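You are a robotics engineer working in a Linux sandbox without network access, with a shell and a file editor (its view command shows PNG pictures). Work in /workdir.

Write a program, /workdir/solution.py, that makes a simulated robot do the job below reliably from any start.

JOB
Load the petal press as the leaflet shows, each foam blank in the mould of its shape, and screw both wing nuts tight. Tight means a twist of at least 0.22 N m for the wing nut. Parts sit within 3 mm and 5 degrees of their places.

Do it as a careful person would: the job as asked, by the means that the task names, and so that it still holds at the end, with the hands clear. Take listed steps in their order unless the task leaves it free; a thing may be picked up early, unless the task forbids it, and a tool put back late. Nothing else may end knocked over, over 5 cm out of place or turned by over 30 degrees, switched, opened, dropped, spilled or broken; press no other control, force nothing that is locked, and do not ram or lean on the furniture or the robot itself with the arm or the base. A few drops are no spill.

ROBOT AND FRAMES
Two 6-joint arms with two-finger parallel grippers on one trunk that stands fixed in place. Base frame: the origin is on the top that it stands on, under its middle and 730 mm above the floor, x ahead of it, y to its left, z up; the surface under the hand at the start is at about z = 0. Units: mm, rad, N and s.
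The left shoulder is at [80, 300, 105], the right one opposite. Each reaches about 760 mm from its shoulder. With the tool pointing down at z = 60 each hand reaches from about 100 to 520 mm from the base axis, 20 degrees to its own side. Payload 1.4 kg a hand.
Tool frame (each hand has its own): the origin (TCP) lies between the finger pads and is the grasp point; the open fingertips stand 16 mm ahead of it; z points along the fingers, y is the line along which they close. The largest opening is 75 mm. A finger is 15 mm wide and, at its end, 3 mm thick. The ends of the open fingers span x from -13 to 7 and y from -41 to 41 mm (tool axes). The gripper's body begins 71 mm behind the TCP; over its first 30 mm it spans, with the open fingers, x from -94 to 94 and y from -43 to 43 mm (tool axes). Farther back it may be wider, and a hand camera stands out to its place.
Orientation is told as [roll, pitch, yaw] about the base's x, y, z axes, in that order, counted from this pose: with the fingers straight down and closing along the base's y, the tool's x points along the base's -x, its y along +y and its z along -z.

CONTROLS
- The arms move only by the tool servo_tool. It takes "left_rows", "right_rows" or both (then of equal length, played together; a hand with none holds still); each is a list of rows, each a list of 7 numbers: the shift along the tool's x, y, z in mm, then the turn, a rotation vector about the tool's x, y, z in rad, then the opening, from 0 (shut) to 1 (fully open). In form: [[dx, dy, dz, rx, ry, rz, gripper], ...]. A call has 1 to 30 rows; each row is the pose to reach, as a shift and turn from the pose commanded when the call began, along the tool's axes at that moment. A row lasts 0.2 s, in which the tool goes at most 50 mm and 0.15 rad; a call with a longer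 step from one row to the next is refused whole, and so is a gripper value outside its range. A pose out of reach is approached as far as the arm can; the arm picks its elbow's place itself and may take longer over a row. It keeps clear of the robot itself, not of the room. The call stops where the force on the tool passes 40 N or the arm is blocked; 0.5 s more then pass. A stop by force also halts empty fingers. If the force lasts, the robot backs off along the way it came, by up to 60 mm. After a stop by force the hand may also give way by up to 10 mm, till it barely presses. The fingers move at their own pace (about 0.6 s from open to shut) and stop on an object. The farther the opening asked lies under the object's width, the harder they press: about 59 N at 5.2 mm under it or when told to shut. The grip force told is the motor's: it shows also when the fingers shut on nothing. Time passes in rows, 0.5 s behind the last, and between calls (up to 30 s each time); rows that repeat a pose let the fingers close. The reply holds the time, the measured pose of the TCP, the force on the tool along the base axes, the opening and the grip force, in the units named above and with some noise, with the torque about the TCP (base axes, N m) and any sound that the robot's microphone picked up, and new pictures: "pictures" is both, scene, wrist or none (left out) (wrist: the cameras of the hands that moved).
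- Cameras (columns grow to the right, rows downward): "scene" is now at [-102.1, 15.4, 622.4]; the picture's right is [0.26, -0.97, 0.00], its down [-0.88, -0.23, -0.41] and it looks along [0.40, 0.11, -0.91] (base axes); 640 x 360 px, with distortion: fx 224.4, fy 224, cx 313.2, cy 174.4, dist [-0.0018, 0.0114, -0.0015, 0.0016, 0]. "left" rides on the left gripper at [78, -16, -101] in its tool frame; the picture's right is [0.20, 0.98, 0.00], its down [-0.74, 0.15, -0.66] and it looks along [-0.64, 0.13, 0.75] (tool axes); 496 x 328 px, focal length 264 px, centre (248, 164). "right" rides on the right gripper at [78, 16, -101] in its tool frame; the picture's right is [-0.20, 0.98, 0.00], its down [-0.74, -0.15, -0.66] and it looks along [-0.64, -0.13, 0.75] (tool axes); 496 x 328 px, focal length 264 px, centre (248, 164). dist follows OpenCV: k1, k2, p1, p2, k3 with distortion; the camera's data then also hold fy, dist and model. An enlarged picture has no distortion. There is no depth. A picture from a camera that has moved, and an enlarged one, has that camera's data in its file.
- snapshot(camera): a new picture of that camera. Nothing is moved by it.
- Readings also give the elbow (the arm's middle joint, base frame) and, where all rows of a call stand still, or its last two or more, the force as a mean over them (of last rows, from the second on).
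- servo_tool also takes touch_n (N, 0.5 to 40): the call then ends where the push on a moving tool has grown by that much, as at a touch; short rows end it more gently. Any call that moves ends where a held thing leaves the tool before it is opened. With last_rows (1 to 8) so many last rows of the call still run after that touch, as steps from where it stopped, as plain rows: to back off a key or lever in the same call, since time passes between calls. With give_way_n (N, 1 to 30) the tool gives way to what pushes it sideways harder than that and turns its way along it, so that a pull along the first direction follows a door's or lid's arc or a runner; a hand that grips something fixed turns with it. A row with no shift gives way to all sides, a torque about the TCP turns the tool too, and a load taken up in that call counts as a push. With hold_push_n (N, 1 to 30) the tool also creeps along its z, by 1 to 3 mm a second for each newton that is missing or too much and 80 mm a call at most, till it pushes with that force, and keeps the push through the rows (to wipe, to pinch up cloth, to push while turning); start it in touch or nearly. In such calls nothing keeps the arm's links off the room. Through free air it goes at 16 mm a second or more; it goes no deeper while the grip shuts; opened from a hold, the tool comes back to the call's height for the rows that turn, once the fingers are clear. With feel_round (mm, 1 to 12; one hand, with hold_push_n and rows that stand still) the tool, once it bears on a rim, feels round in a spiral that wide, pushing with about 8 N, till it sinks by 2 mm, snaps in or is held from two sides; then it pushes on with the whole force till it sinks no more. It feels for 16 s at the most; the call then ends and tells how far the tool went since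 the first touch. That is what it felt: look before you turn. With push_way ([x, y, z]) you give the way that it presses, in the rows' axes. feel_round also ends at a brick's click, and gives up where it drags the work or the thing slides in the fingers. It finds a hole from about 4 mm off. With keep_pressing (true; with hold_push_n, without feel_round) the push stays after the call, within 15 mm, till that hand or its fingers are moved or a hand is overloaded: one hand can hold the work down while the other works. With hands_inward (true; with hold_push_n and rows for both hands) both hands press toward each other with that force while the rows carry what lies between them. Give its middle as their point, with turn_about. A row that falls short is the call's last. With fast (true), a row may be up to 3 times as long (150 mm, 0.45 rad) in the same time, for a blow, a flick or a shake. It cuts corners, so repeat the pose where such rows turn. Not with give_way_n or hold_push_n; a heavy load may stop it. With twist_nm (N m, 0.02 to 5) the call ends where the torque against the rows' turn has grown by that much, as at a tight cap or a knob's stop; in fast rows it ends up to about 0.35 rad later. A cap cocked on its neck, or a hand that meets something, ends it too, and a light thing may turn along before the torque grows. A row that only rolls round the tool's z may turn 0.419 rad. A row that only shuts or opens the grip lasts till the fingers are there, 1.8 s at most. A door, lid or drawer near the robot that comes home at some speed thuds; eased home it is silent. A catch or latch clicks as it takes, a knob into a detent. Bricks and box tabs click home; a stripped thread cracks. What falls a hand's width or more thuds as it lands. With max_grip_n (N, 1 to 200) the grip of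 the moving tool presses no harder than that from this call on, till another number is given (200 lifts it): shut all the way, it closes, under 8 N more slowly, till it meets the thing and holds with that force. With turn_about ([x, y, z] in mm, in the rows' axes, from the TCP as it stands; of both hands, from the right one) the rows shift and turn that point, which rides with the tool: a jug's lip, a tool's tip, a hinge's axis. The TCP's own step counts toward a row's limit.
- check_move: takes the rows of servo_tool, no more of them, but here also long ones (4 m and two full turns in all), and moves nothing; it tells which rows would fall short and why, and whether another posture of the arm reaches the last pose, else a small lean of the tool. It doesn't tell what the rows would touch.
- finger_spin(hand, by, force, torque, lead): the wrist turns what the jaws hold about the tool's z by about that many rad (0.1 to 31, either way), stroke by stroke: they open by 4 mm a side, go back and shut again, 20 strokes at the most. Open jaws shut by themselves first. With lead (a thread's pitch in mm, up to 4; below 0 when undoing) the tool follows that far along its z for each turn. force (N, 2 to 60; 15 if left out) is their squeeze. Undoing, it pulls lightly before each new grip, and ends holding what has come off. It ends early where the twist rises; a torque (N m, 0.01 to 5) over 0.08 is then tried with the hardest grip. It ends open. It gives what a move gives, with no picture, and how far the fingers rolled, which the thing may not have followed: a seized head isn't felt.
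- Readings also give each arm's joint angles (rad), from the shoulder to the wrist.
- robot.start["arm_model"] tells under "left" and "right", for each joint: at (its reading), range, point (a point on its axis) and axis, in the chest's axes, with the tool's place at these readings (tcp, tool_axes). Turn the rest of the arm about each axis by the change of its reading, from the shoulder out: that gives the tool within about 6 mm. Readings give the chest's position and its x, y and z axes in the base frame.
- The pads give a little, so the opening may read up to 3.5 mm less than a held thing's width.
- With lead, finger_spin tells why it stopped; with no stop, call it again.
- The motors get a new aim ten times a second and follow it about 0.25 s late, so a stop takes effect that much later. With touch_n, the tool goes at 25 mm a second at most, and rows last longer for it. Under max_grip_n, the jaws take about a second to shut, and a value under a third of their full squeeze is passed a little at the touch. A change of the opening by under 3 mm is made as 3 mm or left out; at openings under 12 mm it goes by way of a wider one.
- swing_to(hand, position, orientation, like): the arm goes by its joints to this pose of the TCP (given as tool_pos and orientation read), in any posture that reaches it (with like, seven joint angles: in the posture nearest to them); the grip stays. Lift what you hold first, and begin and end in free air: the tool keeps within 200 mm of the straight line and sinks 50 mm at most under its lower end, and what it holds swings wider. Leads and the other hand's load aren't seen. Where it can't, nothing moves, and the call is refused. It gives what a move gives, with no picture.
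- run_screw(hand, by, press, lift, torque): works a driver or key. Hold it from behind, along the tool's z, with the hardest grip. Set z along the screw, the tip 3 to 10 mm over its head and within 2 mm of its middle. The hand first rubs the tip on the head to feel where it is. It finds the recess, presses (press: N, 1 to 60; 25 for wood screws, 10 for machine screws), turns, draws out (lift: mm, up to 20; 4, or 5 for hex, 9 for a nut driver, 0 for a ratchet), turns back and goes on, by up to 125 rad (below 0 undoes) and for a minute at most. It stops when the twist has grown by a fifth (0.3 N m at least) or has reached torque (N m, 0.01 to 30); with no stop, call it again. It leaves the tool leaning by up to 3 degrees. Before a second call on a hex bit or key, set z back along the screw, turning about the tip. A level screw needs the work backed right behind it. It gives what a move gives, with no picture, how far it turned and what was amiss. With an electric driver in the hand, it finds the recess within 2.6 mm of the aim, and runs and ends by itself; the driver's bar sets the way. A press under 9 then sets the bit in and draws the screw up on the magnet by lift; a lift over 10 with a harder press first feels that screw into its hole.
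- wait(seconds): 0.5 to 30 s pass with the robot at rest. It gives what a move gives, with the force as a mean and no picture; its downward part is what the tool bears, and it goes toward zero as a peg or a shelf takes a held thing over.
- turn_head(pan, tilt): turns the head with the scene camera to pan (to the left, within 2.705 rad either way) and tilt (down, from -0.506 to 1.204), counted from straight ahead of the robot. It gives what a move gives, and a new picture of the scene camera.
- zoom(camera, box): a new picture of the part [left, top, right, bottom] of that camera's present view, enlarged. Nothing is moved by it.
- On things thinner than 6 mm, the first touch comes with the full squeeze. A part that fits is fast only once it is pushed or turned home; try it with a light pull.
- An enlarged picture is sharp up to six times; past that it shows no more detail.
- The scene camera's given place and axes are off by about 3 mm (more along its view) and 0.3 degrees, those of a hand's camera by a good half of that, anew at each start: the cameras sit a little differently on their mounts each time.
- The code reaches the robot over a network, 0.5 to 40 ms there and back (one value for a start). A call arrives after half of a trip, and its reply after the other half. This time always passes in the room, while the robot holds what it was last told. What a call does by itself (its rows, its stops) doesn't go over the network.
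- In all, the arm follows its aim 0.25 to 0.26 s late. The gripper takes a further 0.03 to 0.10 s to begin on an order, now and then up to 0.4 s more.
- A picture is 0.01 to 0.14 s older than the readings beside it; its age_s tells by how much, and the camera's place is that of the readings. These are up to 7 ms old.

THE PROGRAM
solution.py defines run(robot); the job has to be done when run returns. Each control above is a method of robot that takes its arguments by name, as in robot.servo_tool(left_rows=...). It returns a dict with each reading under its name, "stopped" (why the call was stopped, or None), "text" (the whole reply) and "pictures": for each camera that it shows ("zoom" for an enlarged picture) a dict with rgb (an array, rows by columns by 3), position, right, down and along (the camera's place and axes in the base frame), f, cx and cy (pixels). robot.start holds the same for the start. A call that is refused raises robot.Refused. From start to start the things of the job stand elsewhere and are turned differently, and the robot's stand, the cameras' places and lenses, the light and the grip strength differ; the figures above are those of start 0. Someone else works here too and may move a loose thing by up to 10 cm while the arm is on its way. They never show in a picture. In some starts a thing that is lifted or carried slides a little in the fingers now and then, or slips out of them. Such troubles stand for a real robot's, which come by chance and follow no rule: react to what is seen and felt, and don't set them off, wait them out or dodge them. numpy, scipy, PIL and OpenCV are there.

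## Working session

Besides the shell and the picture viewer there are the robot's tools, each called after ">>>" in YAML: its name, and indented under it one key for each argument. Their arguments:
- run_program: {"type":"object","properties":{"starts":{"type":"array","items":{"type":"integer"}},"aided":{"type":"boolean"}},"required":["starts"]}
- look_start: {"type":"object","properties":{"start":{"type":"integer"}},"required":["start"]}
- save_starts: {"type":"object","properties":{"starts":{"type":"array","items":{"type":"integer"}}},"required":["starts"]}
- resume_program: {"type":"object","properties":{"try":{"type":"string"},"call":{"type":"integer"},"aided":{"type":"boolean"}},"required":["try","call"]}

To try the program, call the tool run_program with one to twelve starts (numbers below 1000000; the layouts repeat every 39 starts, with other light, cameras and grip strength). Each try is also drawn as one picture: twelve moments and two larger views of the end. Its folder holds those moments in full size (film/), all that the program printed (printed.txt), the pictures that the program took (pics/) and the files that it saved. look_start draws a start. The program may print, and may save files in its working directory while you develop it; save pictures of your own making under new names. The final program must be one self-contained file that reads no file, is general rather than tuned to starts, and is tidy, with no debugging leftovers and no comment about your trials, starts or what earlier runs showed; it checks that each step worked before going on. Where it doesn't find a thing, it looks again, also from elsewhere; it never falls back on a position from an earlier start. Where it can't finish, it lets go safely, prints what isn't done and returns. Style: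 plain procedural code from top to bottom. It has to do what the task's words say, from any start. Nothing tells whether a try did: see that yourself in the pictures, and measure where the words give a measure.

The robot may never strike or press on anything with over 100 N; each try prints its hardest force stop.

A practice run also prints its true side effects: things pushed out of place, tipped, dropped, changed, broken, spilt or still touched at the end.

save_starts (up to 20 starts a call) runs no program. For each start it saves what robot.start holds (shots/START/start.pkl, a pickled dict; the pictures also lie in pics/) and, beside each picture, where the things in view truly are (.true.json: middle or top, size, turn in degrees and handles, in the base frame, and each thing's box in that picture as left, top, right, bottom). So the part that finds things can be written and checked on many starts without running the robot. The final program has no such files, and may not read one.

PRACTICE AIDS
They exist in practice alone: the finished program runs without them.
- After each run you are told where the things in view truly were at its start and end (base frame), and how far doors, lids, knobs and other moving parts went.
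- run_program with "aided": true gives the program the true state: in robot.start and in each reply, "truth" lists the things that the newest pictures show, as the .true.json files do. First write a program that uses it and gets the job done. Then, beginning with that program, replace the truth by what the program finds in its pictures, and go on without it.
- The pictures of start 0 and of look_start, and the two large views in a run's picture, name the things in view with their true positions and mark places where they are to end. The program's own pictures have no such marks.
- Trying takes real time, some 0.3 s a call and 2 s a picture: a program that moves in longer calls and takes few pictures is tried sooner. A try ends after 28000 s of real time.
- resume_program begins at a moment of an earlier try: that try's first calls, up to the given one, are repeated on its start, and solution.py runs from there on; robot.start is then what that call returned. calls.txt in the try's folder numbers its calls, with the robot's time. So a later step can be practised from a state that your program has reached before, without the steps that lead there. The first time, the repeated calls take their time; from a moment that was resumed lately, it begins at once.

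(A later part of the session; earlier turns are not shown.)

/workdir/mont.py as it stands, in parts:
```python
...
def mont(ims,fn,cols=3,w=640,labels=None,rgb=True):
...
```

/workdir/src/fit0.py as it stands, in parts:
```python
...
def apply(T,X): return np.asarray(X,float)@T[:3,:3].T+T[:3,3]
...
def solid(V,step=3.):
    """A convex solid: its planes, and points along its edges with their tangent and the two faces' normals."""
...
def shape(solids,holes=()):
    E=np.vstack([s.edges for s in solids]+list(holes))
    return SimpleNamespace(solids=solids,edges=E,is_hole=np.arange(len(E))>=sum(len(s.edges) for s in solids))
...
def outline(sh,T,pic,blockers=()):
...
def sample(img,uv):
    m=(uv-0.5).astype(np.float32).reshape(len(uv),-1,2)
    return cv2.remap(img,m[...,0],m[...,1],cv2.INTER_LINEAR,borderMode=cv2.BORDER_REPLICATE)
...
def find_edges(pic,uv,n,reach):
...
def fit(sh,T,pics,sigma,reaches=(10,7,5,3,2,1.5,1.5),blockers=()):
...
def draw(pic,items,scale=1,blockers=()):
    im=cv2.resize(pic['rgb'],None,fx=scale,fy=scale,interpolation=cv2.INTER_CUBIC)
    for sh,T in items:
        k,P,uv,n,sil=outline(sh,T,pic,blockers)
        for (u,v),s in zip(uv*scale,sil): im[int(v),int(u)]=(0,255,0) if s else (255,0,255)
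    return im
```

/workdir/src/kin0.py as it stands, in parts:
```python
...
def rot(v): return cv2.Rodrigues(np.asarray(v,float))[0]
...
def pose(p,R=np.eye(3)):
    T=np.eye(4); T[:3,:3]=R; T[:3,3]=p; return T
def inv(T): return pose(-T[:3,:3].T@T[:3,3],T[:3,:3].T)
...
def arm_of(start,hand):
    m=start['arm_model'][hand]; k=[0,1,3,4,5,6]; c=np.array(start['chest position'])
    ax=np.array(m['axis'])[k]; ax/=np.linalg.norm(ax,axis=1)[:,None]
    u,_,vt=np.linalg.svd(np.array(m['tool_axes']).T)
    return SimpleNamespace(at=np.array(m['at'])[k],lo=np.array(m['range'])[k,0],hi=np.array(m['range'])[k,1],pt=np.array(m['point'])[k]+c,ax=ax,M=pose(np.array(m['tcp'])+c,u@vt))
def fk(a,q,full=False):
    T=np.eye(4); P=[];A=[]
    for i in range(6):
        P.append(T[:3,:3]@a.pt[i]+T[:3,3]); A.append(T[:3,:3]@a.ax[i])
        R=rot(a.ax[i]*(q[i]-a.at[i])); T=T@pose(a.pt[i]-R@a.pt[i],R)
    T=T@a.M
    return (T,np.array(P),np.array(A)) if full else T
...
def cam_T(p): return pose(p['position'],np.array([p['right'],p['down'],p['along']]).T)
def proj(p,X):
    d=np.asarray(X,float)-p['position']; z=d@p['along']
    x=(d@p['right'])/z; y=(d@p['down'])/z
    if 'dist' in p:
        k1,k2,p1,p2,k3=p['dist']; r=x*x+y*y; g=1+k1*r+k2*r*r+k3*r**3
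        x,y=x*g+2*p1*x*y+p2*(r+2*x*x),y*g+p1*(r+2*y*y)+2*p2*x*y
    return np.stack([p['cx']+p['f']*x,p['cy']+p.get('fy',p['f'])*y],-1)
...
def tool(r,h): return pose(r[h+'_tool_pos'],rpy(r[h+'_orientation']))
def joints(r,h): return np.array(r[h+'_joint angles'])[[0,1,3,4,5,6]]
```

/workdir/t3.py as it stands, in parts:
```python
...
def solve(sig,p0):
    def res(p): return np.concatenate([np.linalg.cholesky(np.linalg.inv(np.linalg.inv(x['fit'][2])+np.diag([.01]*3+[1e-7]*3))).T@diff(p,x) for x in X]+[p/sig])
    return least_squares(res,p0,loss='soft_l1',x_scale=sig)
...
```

```bash
cd /workdir; cat > t6.py <<'E'
exec(open('src/kin0.py').read());exec(open('src/fit0.py').read())
o=pickle.load(open('runs/008_start18/out.pkl','rb'))
for h in('left','right'):
  for L in o[h]:
    d=np.degrees(L[:,2]-L[:,3]); print(h,d.mean(0),d.std(0))
o=pickle.load(open('runs/005_start5/out.pkl','rb')); a=arm_of(o['start'],'left')
A=[];B=[];C=[]
for x in o['out']:
    F=fk(a,joints(x['r'],'left')); T=tool(x['r'],'left'); c=cam_T(x['pic'])
    A.append((inv(F)@T)[:3,3]);B.append((inv(F)@c)[:3,3]); C.append(np.r_[(inv(T)@c)[:3,3],joints(x['r'],'left')[[0,4,5]],x['r']['left_width']])
print(np.mean(A,0),np.std(A,0),np.mean(B,0),np.std(B,0)); print(np.array(C)[:14])
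A=[];B=[];C=[]
for s in range(20):
    st=pickle.load(open(f'shots/{s}/start.pkl','rb')); a=arm_of(st,'left'); F=a.M; T=tool(st,'left'); c=cam_T(st['pictures']['left'])
    A.append((inv(F)@T)[:3,3]);B.append((inv(F)@c)[:3,3]); C.append(fk(a,[0,0,np.pi/2,np.pi/2,np.pi/2,0])[:3,3])
print(np.mean(A,0),np.std(A,0),np.mean(B,0),np.std(B,0),np.mean(C,0),np.std(C,0)); print(np.c_[A,B][:8])
E
python3 t6.py
```

```text
left [ 0.01  0.01 -0.06  0.02 -0.01  0.  ] [0.05 0.05 0.06 0.04 0.05 0.05]
left [ 0.03  0.01 -0.07  0.04 -0.    0.02] [0.05 0.05 0.08 0.07 0.07 0.04]
left [-0.01  0.02 -0.05  0.   -0.   -0.02] [0.04 0.04 0.04 0.05 0.05 0.05]
right [ 0.    0.02 -0.04  0.04  0.   -0.02] [0.05 0.05 0.06 0.05 0.05 0.05]
right [-0.01  0.02 -0.08  0.03 -0.02 -0.02] [0.03 0.06 0.09 0.07 0.04 0.04]
right [-0.01 -0.02 -0.01  0.04 -0.01 -0.02] [0.06 0.04 0.07 0.04 0.05 0.05]
[-0.02 -0.05 -0.22] [0.26 0.22 0.2 ] [  77.21  -16.58 -101.87] [0.49 0.47 0.22]
[[  76.82  -16.47 -101.47    0.26    1.51   -0.46   75.  ]
 [  76.88  -15.91 -101.94    0.4     1.6    -0.82   75.  ]
 [  77.49  -16.74 -101.62    0.45    1.71    0.58   75.  ]
 [  77.14  -16.52 -102.15    0.39    1.69   -0.07   75.  ]
 [  77.89  -16.71 -101.8     0.39    1.74    1.37   75.  ]
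 [  76.68  -15.86 -101.4     0.09    1.33   -1.47   75.  ]
 [  76.71  -16.14 -101.13    0.21    1.47   -0.46   75.  ]
 [  77.88  -17.11 -101.38    0.34    1.67    1.04   75.  ]
 [  78.02  -16.66 -102.17    0.33    1.63    1.33   75.  ]
 [  77.5   -16.99 -101.8     0.24    1.53    0.53   75.  ]
 [  76.71  -16.6  -101.88    0.36    1.6     0.05   75.  ]
 [  78.18  -16.76 -101.43    0.34    1.61    1.45   75.  ]
 [  76.82  -16.79 -101.69    0.43    1.67    0.03   75.  ]
 [  77.85  -16.9  -101.87    0.4     1.67    0.91   75.  ]]
[-0.01 -0.01 -0.05] [0.17 0.18 0.15] [  77.56  -16.14 -101.58] [0.5  0.59 0.2 ] [280.99 299.99 188.72] [0.11 0.1  0.11]
[[   0.2     0.      0.     77.88  -16.61 -101.59]
 [   0.3    -0.3    -0.1    77.93  -16.89 -101.53]
 [  -0.1     0.2     0.1    77.12  -16.03 -101.48]
 [  -0.1     0.1     0.1    77.97  -15.3  -101.38]
 [   0.     -0.2    -0.2    77.25  -16.1  -101.51]
 [  -0.1     0.1    -0.2    77.3   -16.72 -101.71]
 [   0.      0.      0.     76.92  -16.6  -101.49]
 [   0.1    -0.1    -0.2    76.92  -16.73 -101.84]]
```

```bash
cd /workdir
cat > t7.py <<'E'
exec(open('src/kin0.py').read());exec(open('src/fit0.py').read()); from mont import mont
o=pickle.load(open('runs/004_start1/out.pkl','rb'))
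def ortho(p,c,yaw,z,L,W,s):
    u,v=np.meshgrid((np.arange(int(L*s))+.5)/s-L/2,W/2-(np.arange(int(W*s))+.5)/s)
    X=apply(pose([c[0],c[1],z],rot([0,0,np.radians(yaw)])),np.c_[u.ravel(),v.ravel(),0*u.ravel()])
    im=sample(p['rgb'],proj(p,X).reshape(*u.shape,2))
    for x in range(-int(L/2)//5*5,int(L/2),5):
        for y in range(-int(W/2)//5*5,int(W/2),5):
            cv2.circle(im,(int((x+L/2)*s),int((W/2-y)*s)),3 if x%10==0 and y%10==0 else 1,(255,255,0) if x*y else (0,255,255),-1)
    return im
ims=[ortho(o['2leaf blank'],(374,188),-90,17,100,56,8),ortho(o['5lily blank'],(479,188),-90,17,100,56,8),ortho(o['8tulip blank'],(269,188),-90,17,100,56,8),
ortho(o['11washer'],(285,-178),-90,16,50,28,16),ortho(o['13wing nut'],(140,-138),-57,10.2,50,28,16),ortho(o['1petal mould'],(384,334),-85,18,100,56,8),
ortho(o['1petal mould'],(384+6.1,334-69.7),-85,18,50,28,16),ortho(o['10clamp bar'],(424+3.7,-37-69.9),-87,14,50,28,16)]
mont(ims,'pics/m.png',2,800)
E
python3 t7.py
```

```text
(no output)
```

View /workdir/pics/m.png

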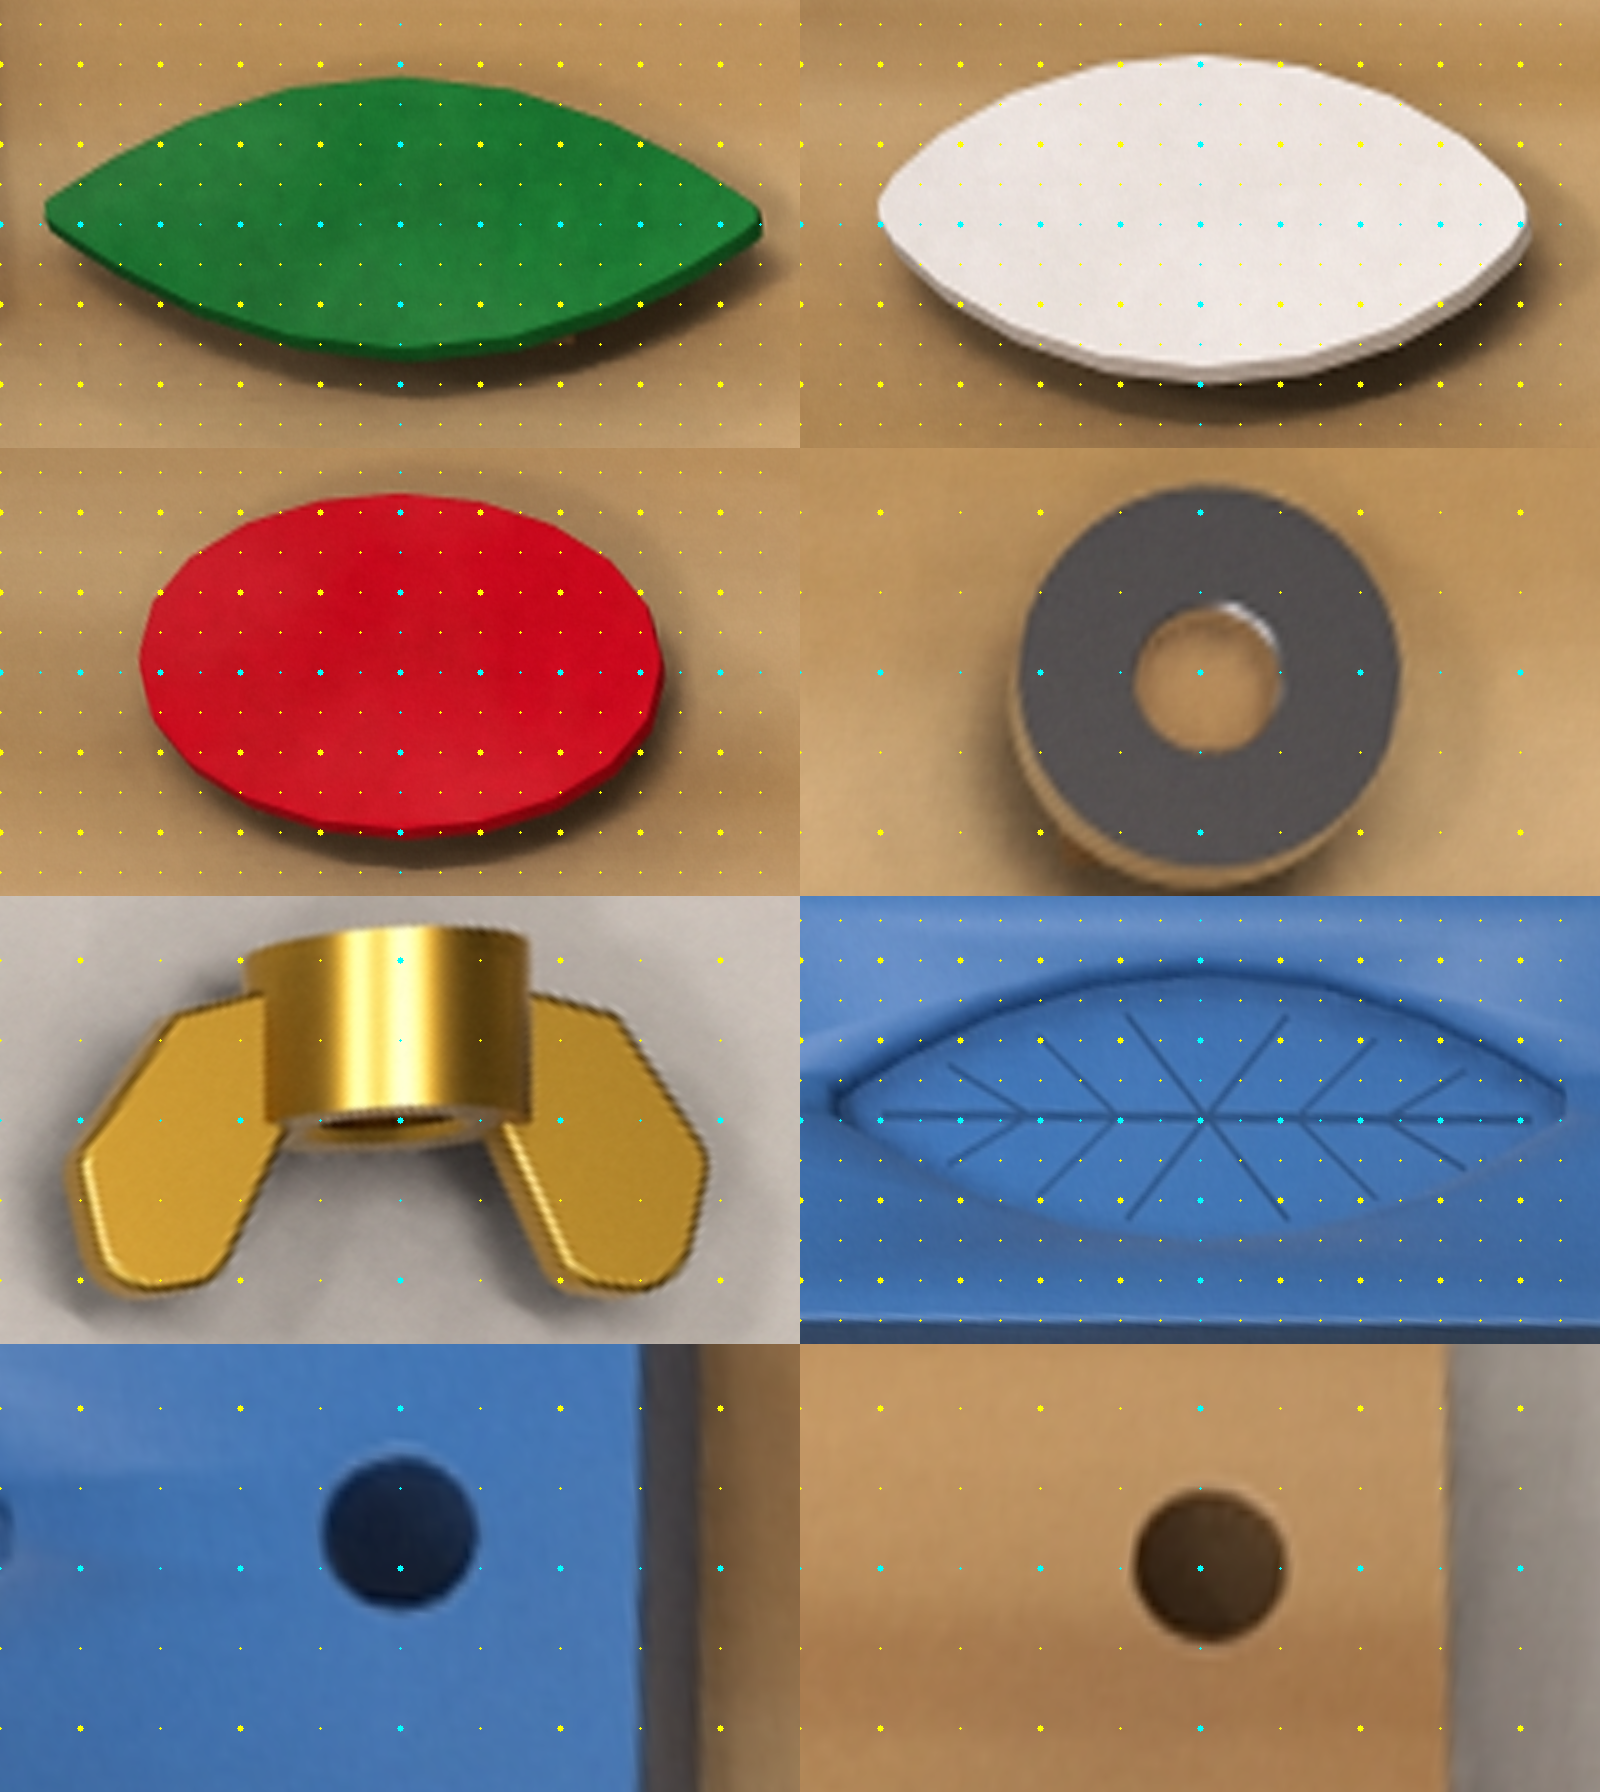

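```bash
cd /workdir
cat > t8.py <<'E'
exec(open('src/kin0.py').read());exec(open('src/fit0.py').read()); from mont import mont
from scipy.optimize import least_squares
def fingers(w,p):
    xf,zt,xr,t0,zk,t1,xk,yi,t2,xb=p; out=[]
    for s in(-1,1):
        lv=[(zt,xr,0,t0),(zk,xk,yi*(zt-zk)/(zt+56),t1),(-56,xb,yi,t2)]
        for a,b in zip(lv,lv[1:]): out.append(solid([[x,s*(w/2+y),z] for z,r,y0,y1 in(a,b) for x in(xf,r) for y in(y0,y1)],1.5))
    sh=shape(out); sh.edges=sh.edges[(sh.edges[:,2]>-40)&((np.abs(sh.edges[:,2]-zk)>.01))]; return sh
P=[]
for s in range(20):
    st=pickle.load(open(f'shots/{s}/start.pkl','rb'))
    for h in('left','right'): P.append([st['pictures'][h],tool(st,h),st[h+'_width'],tool(st,h)])
o=pickle.load(open('runs/008_start18/out.pkl','rb'))
for h in('left','right'):
    for g in(.55,.32): P.append([*o[h,g],o[h,g][1]])
p=np.array([4.5,16,-4,2.4,-14,7,-23,3.5,24.7,-51]); p0=p.copy()
for it in range(5):
    obs=[]
    for x in P:
        sh=fingers(x[2],p); x[3],q,H=fit(sh,x[3] if it else x[1],[x[0]],[2,2,2,.003,.003,.003],(7,5,3,2,1.5) if it<2 else (2,1.5))
        k,W,uv,n,sil=outline(sh,x[3],x[0]); off,w=find_edges(x[0],uv,n,2); obs.append((uv+off[:,None]*n,n,w*sil,q))
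    D=np.array([(inv(x[1])@x[3])[:3,3] for x in P]); print(it,p,'q',np.mean([b[3] for b in obs]),'L',D[0:40:2].mean(0),D[0:40:2].std(0),'R',D[1:40:2].mean(0),D[1:40:2].std(0))
    if it==4: break
    from scipy.spatial import cKDTree
    def res(pp):
        r=[]; shs={}
        for x,(t,n,w,q) in zip(P,obs):
            if round(x[2]) not in shs: shs[round(x[2])]=fingers(round(x[2]),pp)
            k,W,uv,n2,sil=outline(shs[round(x[2])],x[3],x[0]); uv,n2=uv[sil],n2[sil]; j=cKDTree(uv).query(t)[1]; r.append(w*((t-uv[j])*n2[j]).sum(1))
        return np.r_[np.concatenate(r),(pp-p0)*2]
    p=least_squares(res,p,loss='cauchy',f_scale=.5,diff_step=.02,max_nfev=4).x
print(D[40:])
mont([draw(x[0],[(fingers(x[2],p),x[3])],4)[380:900,500:1500] for x in (P[0],P[3],P[16],P[41])],'pics/m.png',2,800)
E
time python3 t8.py
```

```text
0 [  4.5  16.   -4.    2.4 -14.    7.  -23.    3.5  24.7 -51. ] q 0.393055505515027 L [0.39 0.28 4.05] [1.63 1.   0.96] R [ 1.08 -0.31  4.28] [1.19 0.68 1.24]
1 [  4.32  15.54  -1.99   2.28 -15.97   8.09 -32.95   2.97  24.81 -42.05] q 0.5961201807717869 L [0.43 0.28 3.9 ] [1.75 0.99 1.55] R [ 1.15 -0.38  4.81] [1.1  0.95 2.62]
2 [  4.35  15.63  -1.93   2.25 -16.38   8.2  -32.96   2.82  24.83 -53.39] q 0.6319029990573074 L [0.39 0.27 3.99] [1.76 0.99 1.6 ] R [ 1.09 -0.36  4.98] [1.11 0.95 2.72]
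3 [  4.34  15.37  -2.46   2.35 -16.01   8.1  -32.87   3.36  24.76 -64.06] q 0.6893477758375242 L [0.34 0.29 4.11] [1.76 0.99 1.63] R [ 1.05 -0.38  5.14] [1.11 0.95 2.83]
4 [  4.37  14.9   -2.79   2.44 -16.11   8.12 -32.82   3.47  24.73 -65.5 ] q 0.6910835616671888 L [0.29 0.3  4.18] [1.76 0.99 1.64] R [ 1.02 -0.4   5.22] [1.11 0.95 2.83]
[[-0.52  1.23  4.87]
 [-2.26  1.26  6.7 ]
 [ 4.7  -0.46  1.84]
 [ 3.15 -1.14  3.85]]
real	0m9.430s
user	0m10.435s
sys	0m0.272s
```

View /workdir/pics/m.png

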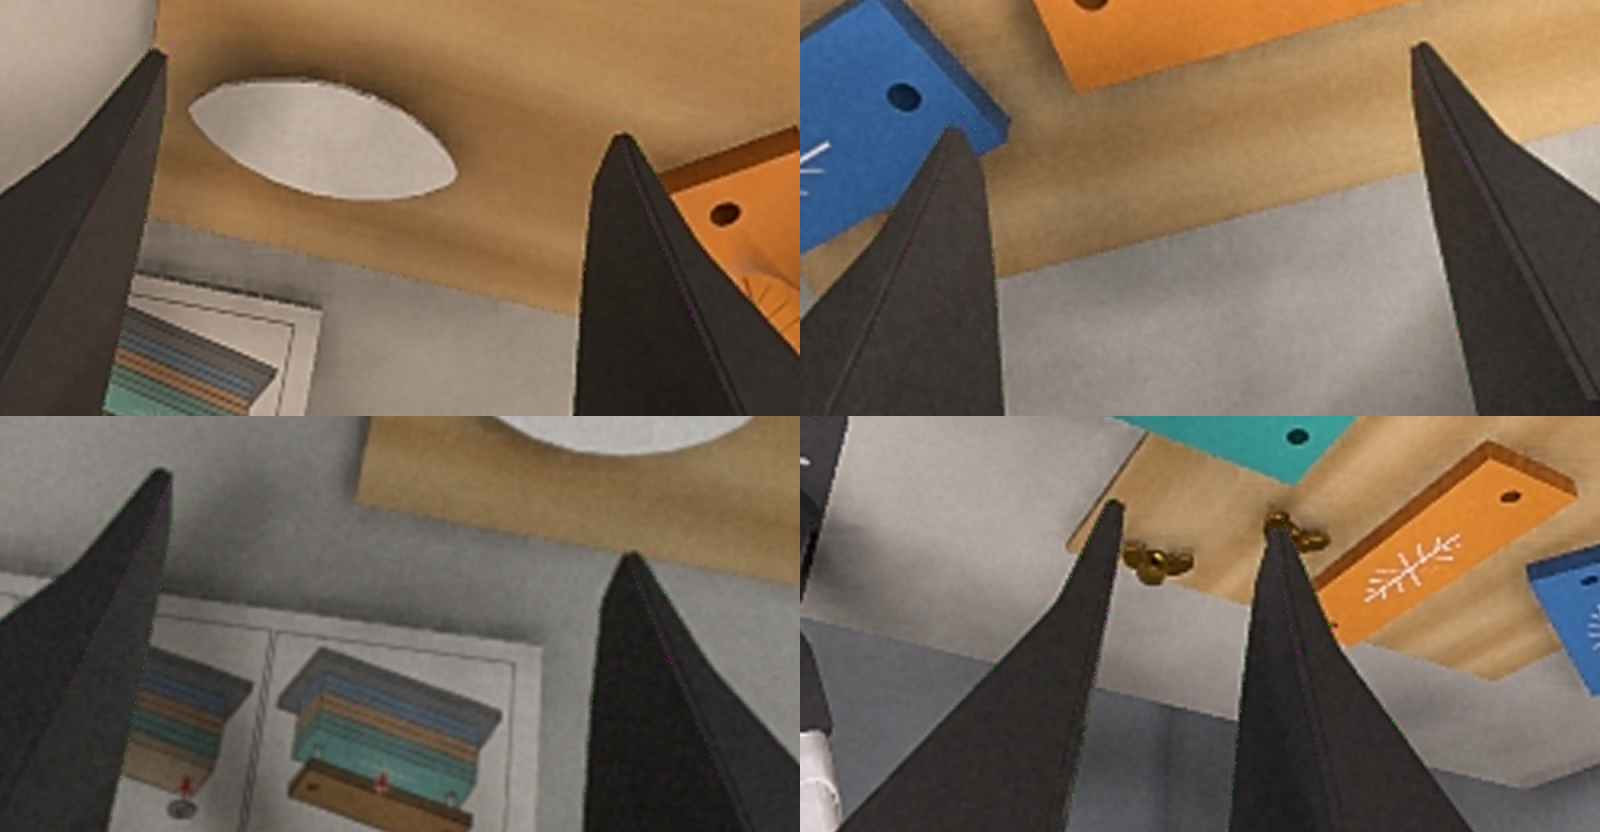

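```bash
cd /workdir; cat > t8.py <<'E'
exec(open('src/kin0.py').read());exec(open('src/fit0.py').read()); from mont import mont
from scipy.optimize import least_squares
def verts(w,p):
    xf,zt,xr,t0,zk,t1,xk,yi,t2,xb,y0,xf2=p
    lv=[(zt,xr,y0,t0,xf),(zk,xk,y0+(yi-y0)*(zt-zk)/(zt+56),t1,xf+(xf2-xf)*(zt-zk)/(zt+56)),(-56,xb,yi,t2,xf2)]
    return np.array([[[[x,s*(w/2+y),z] for x in(f,r) for y in(a,b)] for z,r,a,b,f in lv] for s in(-1,1)])
P=[]
for s in range(20):
    st=pickle.load(open(f'shots/{s}/start.pkl','rb'))
    for h in('left','right'): P.append([st['pictures'][h],tool(st,h),st[h+'_width'],len(P)])
o=pickle.load(open('runs/008_start18/out.pkl','rb'))
for i,h in enumerate(('left','right')):
    for g in(1,.75,.55,.32): P.append([*o[h,g],40+i])
p=np.array([4.4,16,-3,1.4,-15,7,-30,2.5,24,-60,-1,4.4]); p0=p.copy(); D=np.zeros((42,3))
def segs(x,p,d):
    V=verts(x[2],p)+d; U=proj(x[0],apply(x[1],V.reshape(-1,3))).reshape(2,3,4,2); S=[]
    for f in range(2):
        S+=[(U[f,0,1],U[f,1,1]),(U[f,1,1],U[f,2,1]),(U[f,0,0],U[f,0,1])]
        if x[2]>35 or True:
            c=apply(inv(x[1]),x[0]['position']); vis=abs(c[1]-V[f,0,0,1])>0 and (c[1]-V[f,0,0,1])*(1 if f==0 else -1)>6
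            S+=[(U[f,0,0],U[f,0,2]),(U[f,0,2],U[f,1,2]),(U[f,1,2],U[f,2,2])] if vis else [(U[f,0,0],U[f,1,0]),(U[f,1,0],U[f,2,0])]
    return np.array(S)
for it,reach in enumerate((8,6,4,3,2,2)):
    obs=[]
    for x in P:
        S=segs(x,p,D[x[3]]); L=np.linalg.norm(S[:,1]-S[:,0],axis=1); idx=np.concatenate([[i]*max(1,int(l/4)) for i,l in enumerate(L)]); t=np.concatenate([(np.arange(max(1,int(l/4)))+.5)/max(1,int(l/4)) for l in L])
        uv=S[idx,0]+(S[idx,1]-S[idx,0])*t[:,None]; d=(S[idx,1]-S[idx,0])/L[idx,None]; n=np.c_[d[:,1],-d[:,0]]
        off,w=find_edges(x[0],uv,n,reach); obs.append((uv+off[:,None]*n,idx,w*(uv[:,1]<245),len(S)))
    def one(j,p,d):
        x=P[j]; t,idx,w,ns=obs[j]; S=segs(x,p,d)
        if len(S)!=ns: return 0*w
        e=S[idx,1]-S[idx,0]; e/=np.linalg.norm(e,axis=1)[:,None]; return w*((t-S[idx,0])*np.c_[e[:,1],-e[:,0]]).sum(1)
    for k in range(4):
        A=np.diag(np.r_[np.ones(12)*.1,np.ones(126)*.3]); b=-A@np.r_[p-p0,D.ravel()]; tot=[]
        for j,x in enumerate(P):
            d=D[x[3]]; r=one(j,p,d); J=np.zeros((len(r),138))
            for a in range(12): J[:,a]=(one(j,p+.01*np.eye(12)[a],d)-r)*100
            for a in range(3): J[:,12+3*x[3]+a]=(one(j,p,d+.01*np.eye(3)[a])-r)*100
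            u=1/(1+(r/(reach/5))**2); A+=(J.T*u)@J; b-=(J.T*u)@r; tot.append(r)
        s=np.linalg.solve(A,b); p=p+s[:12]; D+=s[12:].reshape(-1,3)
    print(p,np.median(np.abs(np.concatenate(tot))),D[0:40:2].mean(0),D[0:40:2].std(0),D[1:40:2].mean(0),D[1:40:2].std(0),D[40:].ravel(),D[36:38].ravel())
E
time python3 t8.py
```

```text
[  5.8   13.61  -4.72   2.66 -13.38   7.66 -30.68   2.63  25.09 -61.63  -0.33   6.28] 0.12295151703338245 [-0.41  0.01 -0.23] [1.42 0.91 1.67] [ 0.33 -0.1   0.67] [0.91 0.91 2.28] [-0.28  0.61 -1.18  1.65  0.06 -7.35] [-1.06  0.12 -0.82  0.36  0.08 -7.31]
[  6.29  13.52  -5.28   2.6  -13.22   7.39 -30.35   2.69  25.16 -62.35  -0.29   6.42] 0.08962879194143625 [-0.42  0.05 -0.32] [1.73 0.98 1.52] [ 0.29 -0.11  0.75] [1.1  0.96 2.39] [-0.46  0.63 -1.17  2.8  -0.09 -6.87] [-1.27  0.12 -0.76  0.82 -0.1  -8.16]
[  6.38  13.5   -5.38   2.57 -13.16   7.33 -30.22   2.64  25.16 -62.09  -0.28   6.46] 0.08076783410697277 [-0.45  0.04 -0.36] [1.73 0.98 1.52] [ 0.27 -0.11  0.72] [1.11 0.97 2.34] [-0.49  0.62 -1.19  3.93 -0.14 -5.47] [-1.3   0.11 -0.83  1.03 -0.16 -7.96]
[  6.48  13.42  -5.34   2.49 -13.13   7.25 -29.98   2.55  25.1  -61.7   -0.3    6.55] 0.07978615602920036 [-0.47  0.02 -0.4 ] [1.73 0.98 1.51] [ 0.26 -0.09  0.69] [1.11 0.96 2.28] [-0.48  0.61 -1.23  4.74 -0.09 -4.22] [-1.31  0.09 -0.89  1.19 -0.15 -7.7 ]
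[  6.51  13.39  -5.34   2.48 -13.16   7.23 -29.94   2.53  25.1  -61.52  -0.3    6.56] 0.07692663166036968 [-0.47  0.02 -0.4 ] [1.73 0.98 1.5 ] [ 0.27 -0.09  0.68] [1.11 0.96 2.23] [-0.49  0.61 -1.2   4.77 -0.05 -4.14] [-1.31  0.09 -0.9   1.21 -0.16 -7.49]
[  6.51  13.4   -5.34   2.48 -13.15   7.23 -29.91   2.52  25.1  -61.5   -0.31   6.57] 0.0767515815138883 [-0.48  0.02 -0.4 ] [1.73 0.98 1.5 ] [ 0.27 -0.09  0.68] [1.11 0.96 2.19] [-0.49  0.61 -1.2   4.77 -0.04 -4.14] [-1.31  0.09 -0.91  1.37 -0.17 -7.25]
real	0m2.091s
user	0m3.874s
sys	0m0.116s
```

```bash
cd /workdir
cat > t9.py <<'E'
exec(open('src/kin0.py').read());exec(open('src/fit0.py').read()); from mont import mont
def ortho(p,z=0):
    x,y=np.meshgrid(np.arange(850,-200,-1.5),np.arange(900,-750,-1.5),indexing='ij')
    im=sample(p['rgb'],proj(p,np.c_[x.ravel(),y.ravel(),0*x.ravel()+z]).reshape(*x.shape,2))
    for X in range(-100,850,100):
        for Y in range(-700,900,100): cv2.circle(im,(int((900-Y)/1.5),int((850-X)/1.5)),2,(255,0,0) if X*Y else (0,0,255),-1)
    return im
o=pickle.load(open('runs/004_start1/out.pkl','rb'))
mont([ortho(o['h']),ortho(pickle.load(open('shots/13/start.pkl','rb'))['pictures']['scene'])],'pics/m.png',2,950)
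for s in (2,3,9,13):
    for t in json.load(open(f'shots/{s}/pics/000_scene.true.json'))['things'] if (json:=__import__('json')) else 0:
        if t['name']=='leaflet': print(t)
E
sed -i '1i import json' t9.py; sed -i "s/ if (json:=__import__('json')) else 0//" t9.py; python3 t9.py; grep -h -o '{"name": "leaflet"[^}]*}' shots/*/pics/*.true.json | sort | uniq | head
```

```text
{'name': 'leaflet', 'centre': [643.0, 245.0, 133.0], 'size': [420.0, 193.0, 265.0], 'yaw': -90.0, 'tilt': 0, 'foot_top_z': [0.0, 265.0], 'box': [257, 47, 385, 154]}
{'name': 'leaflet', 'centre': [644.0, 266.0, 133.0], 'size': [420.0, 193.0, 265.0], 'yaw': -90.0, 'tilt': 0, 'foot_top_z': [0.0, 265.0], 'box': [217, -13, 366, 114]}
{'name': 'leaflet', 'centre': [593.0, 245.0, 133.0], 'size': [420.0, 193.0, 265.0], 'yaw': -90.0, 'tilt': 0, 'foot_top_z': [0.0, 265.0], 'box': [260, -15, 445, 134]}
{'name': 'leaflet', 'centre': [596.0, 256.0, 133.0], 'size': [420.0, 193.0, 265.0], 'yaw': -90.0, 'tilt': 0, 'foot_top_z': [0.0, 265.0], 'box': [235, -13, 386, 108]}
{"name": "leaflet", "centre": [593.0, 245.0, 133.0], "size": [420.0, 193.0, 265.0], "yaw": -90.0, "tilt": 0, "foot_top_z": [0.0, 265.0], "box": [0, 119, 372, 328]}
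{"name": "leaflet", "centre": [593.0, 245.0, 133.0], "size": [420.0, 193.0, 265.0], "yaw": -90.0, "tilt": 0, "foot_top_z": [0.0, 265.0], "box": [260, -15, 445, 134]}
{"name": "leaflet", "centre": [593.0, 245.0, 133.0], "size": [420.0, 193.0, 265.0], "yaw": -90.0, "tilt": 0, "foot_top_z": [0.0, 265.0]}
{"name": "leaflet", "centre": [596.0, 256.0, 133.0], "size": [420.0, 193.0, 265.0], "yaw": -90.0, "tilt": 0, "foot_top_z": [0.0, 265.0], "box": [0, 117, 392, 328]}
{"name": "leaflet", "centre": [596.0, 256.0, 133.0], "size": [420.0, 193.0, 265.0], "yaw": -90.0, "tilt": 0, "foot_top_z": [0.0, 265.0], "box": [235, -13, 386, 108]}
{"name": "leaflet", "centre": [596.0, 256.0, 133.0], "size": [420.0, 193.0, 265.0], "yaw": -90.0, "tilt": 0, "foot_top_z": [0.0, 265.0]}
{"name": "leaflet", "centre": [643.0, 245.0, 133.0], "size": [420.0, 193.0, 265.0], "yaw": -90.0, "tilt": 0, "foot_top_z": [0.0, 265.0], "box": [0, 156, 306, 328]}
{"name": "leaflet", "centre": [643.0, 245.0, 133.0], "size": [420.0, 193.0, 265.0], "yaw": -90.0, "tilt": 0, "foot_top_z": [0.0, 265.0], "box": [257, 47, 385, 154]}
{"name": "leaflet", "centre": [643.0, 245.0, 133.0], "size": [420.0, 193.0, 265.0], "yaw": -90.0, "tilt": 0, "foot_top_z": [0.0, 265.0]}
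{"name": "leaflet", "centre": [644.0, 266.0, 133.0], "size": [420.0, 193.0, 265.0], "yaw": -90.0, "tilt": 0, "foot_top_z": [0.0, 265.0], "box": [0, 166, 307, 328]}
```

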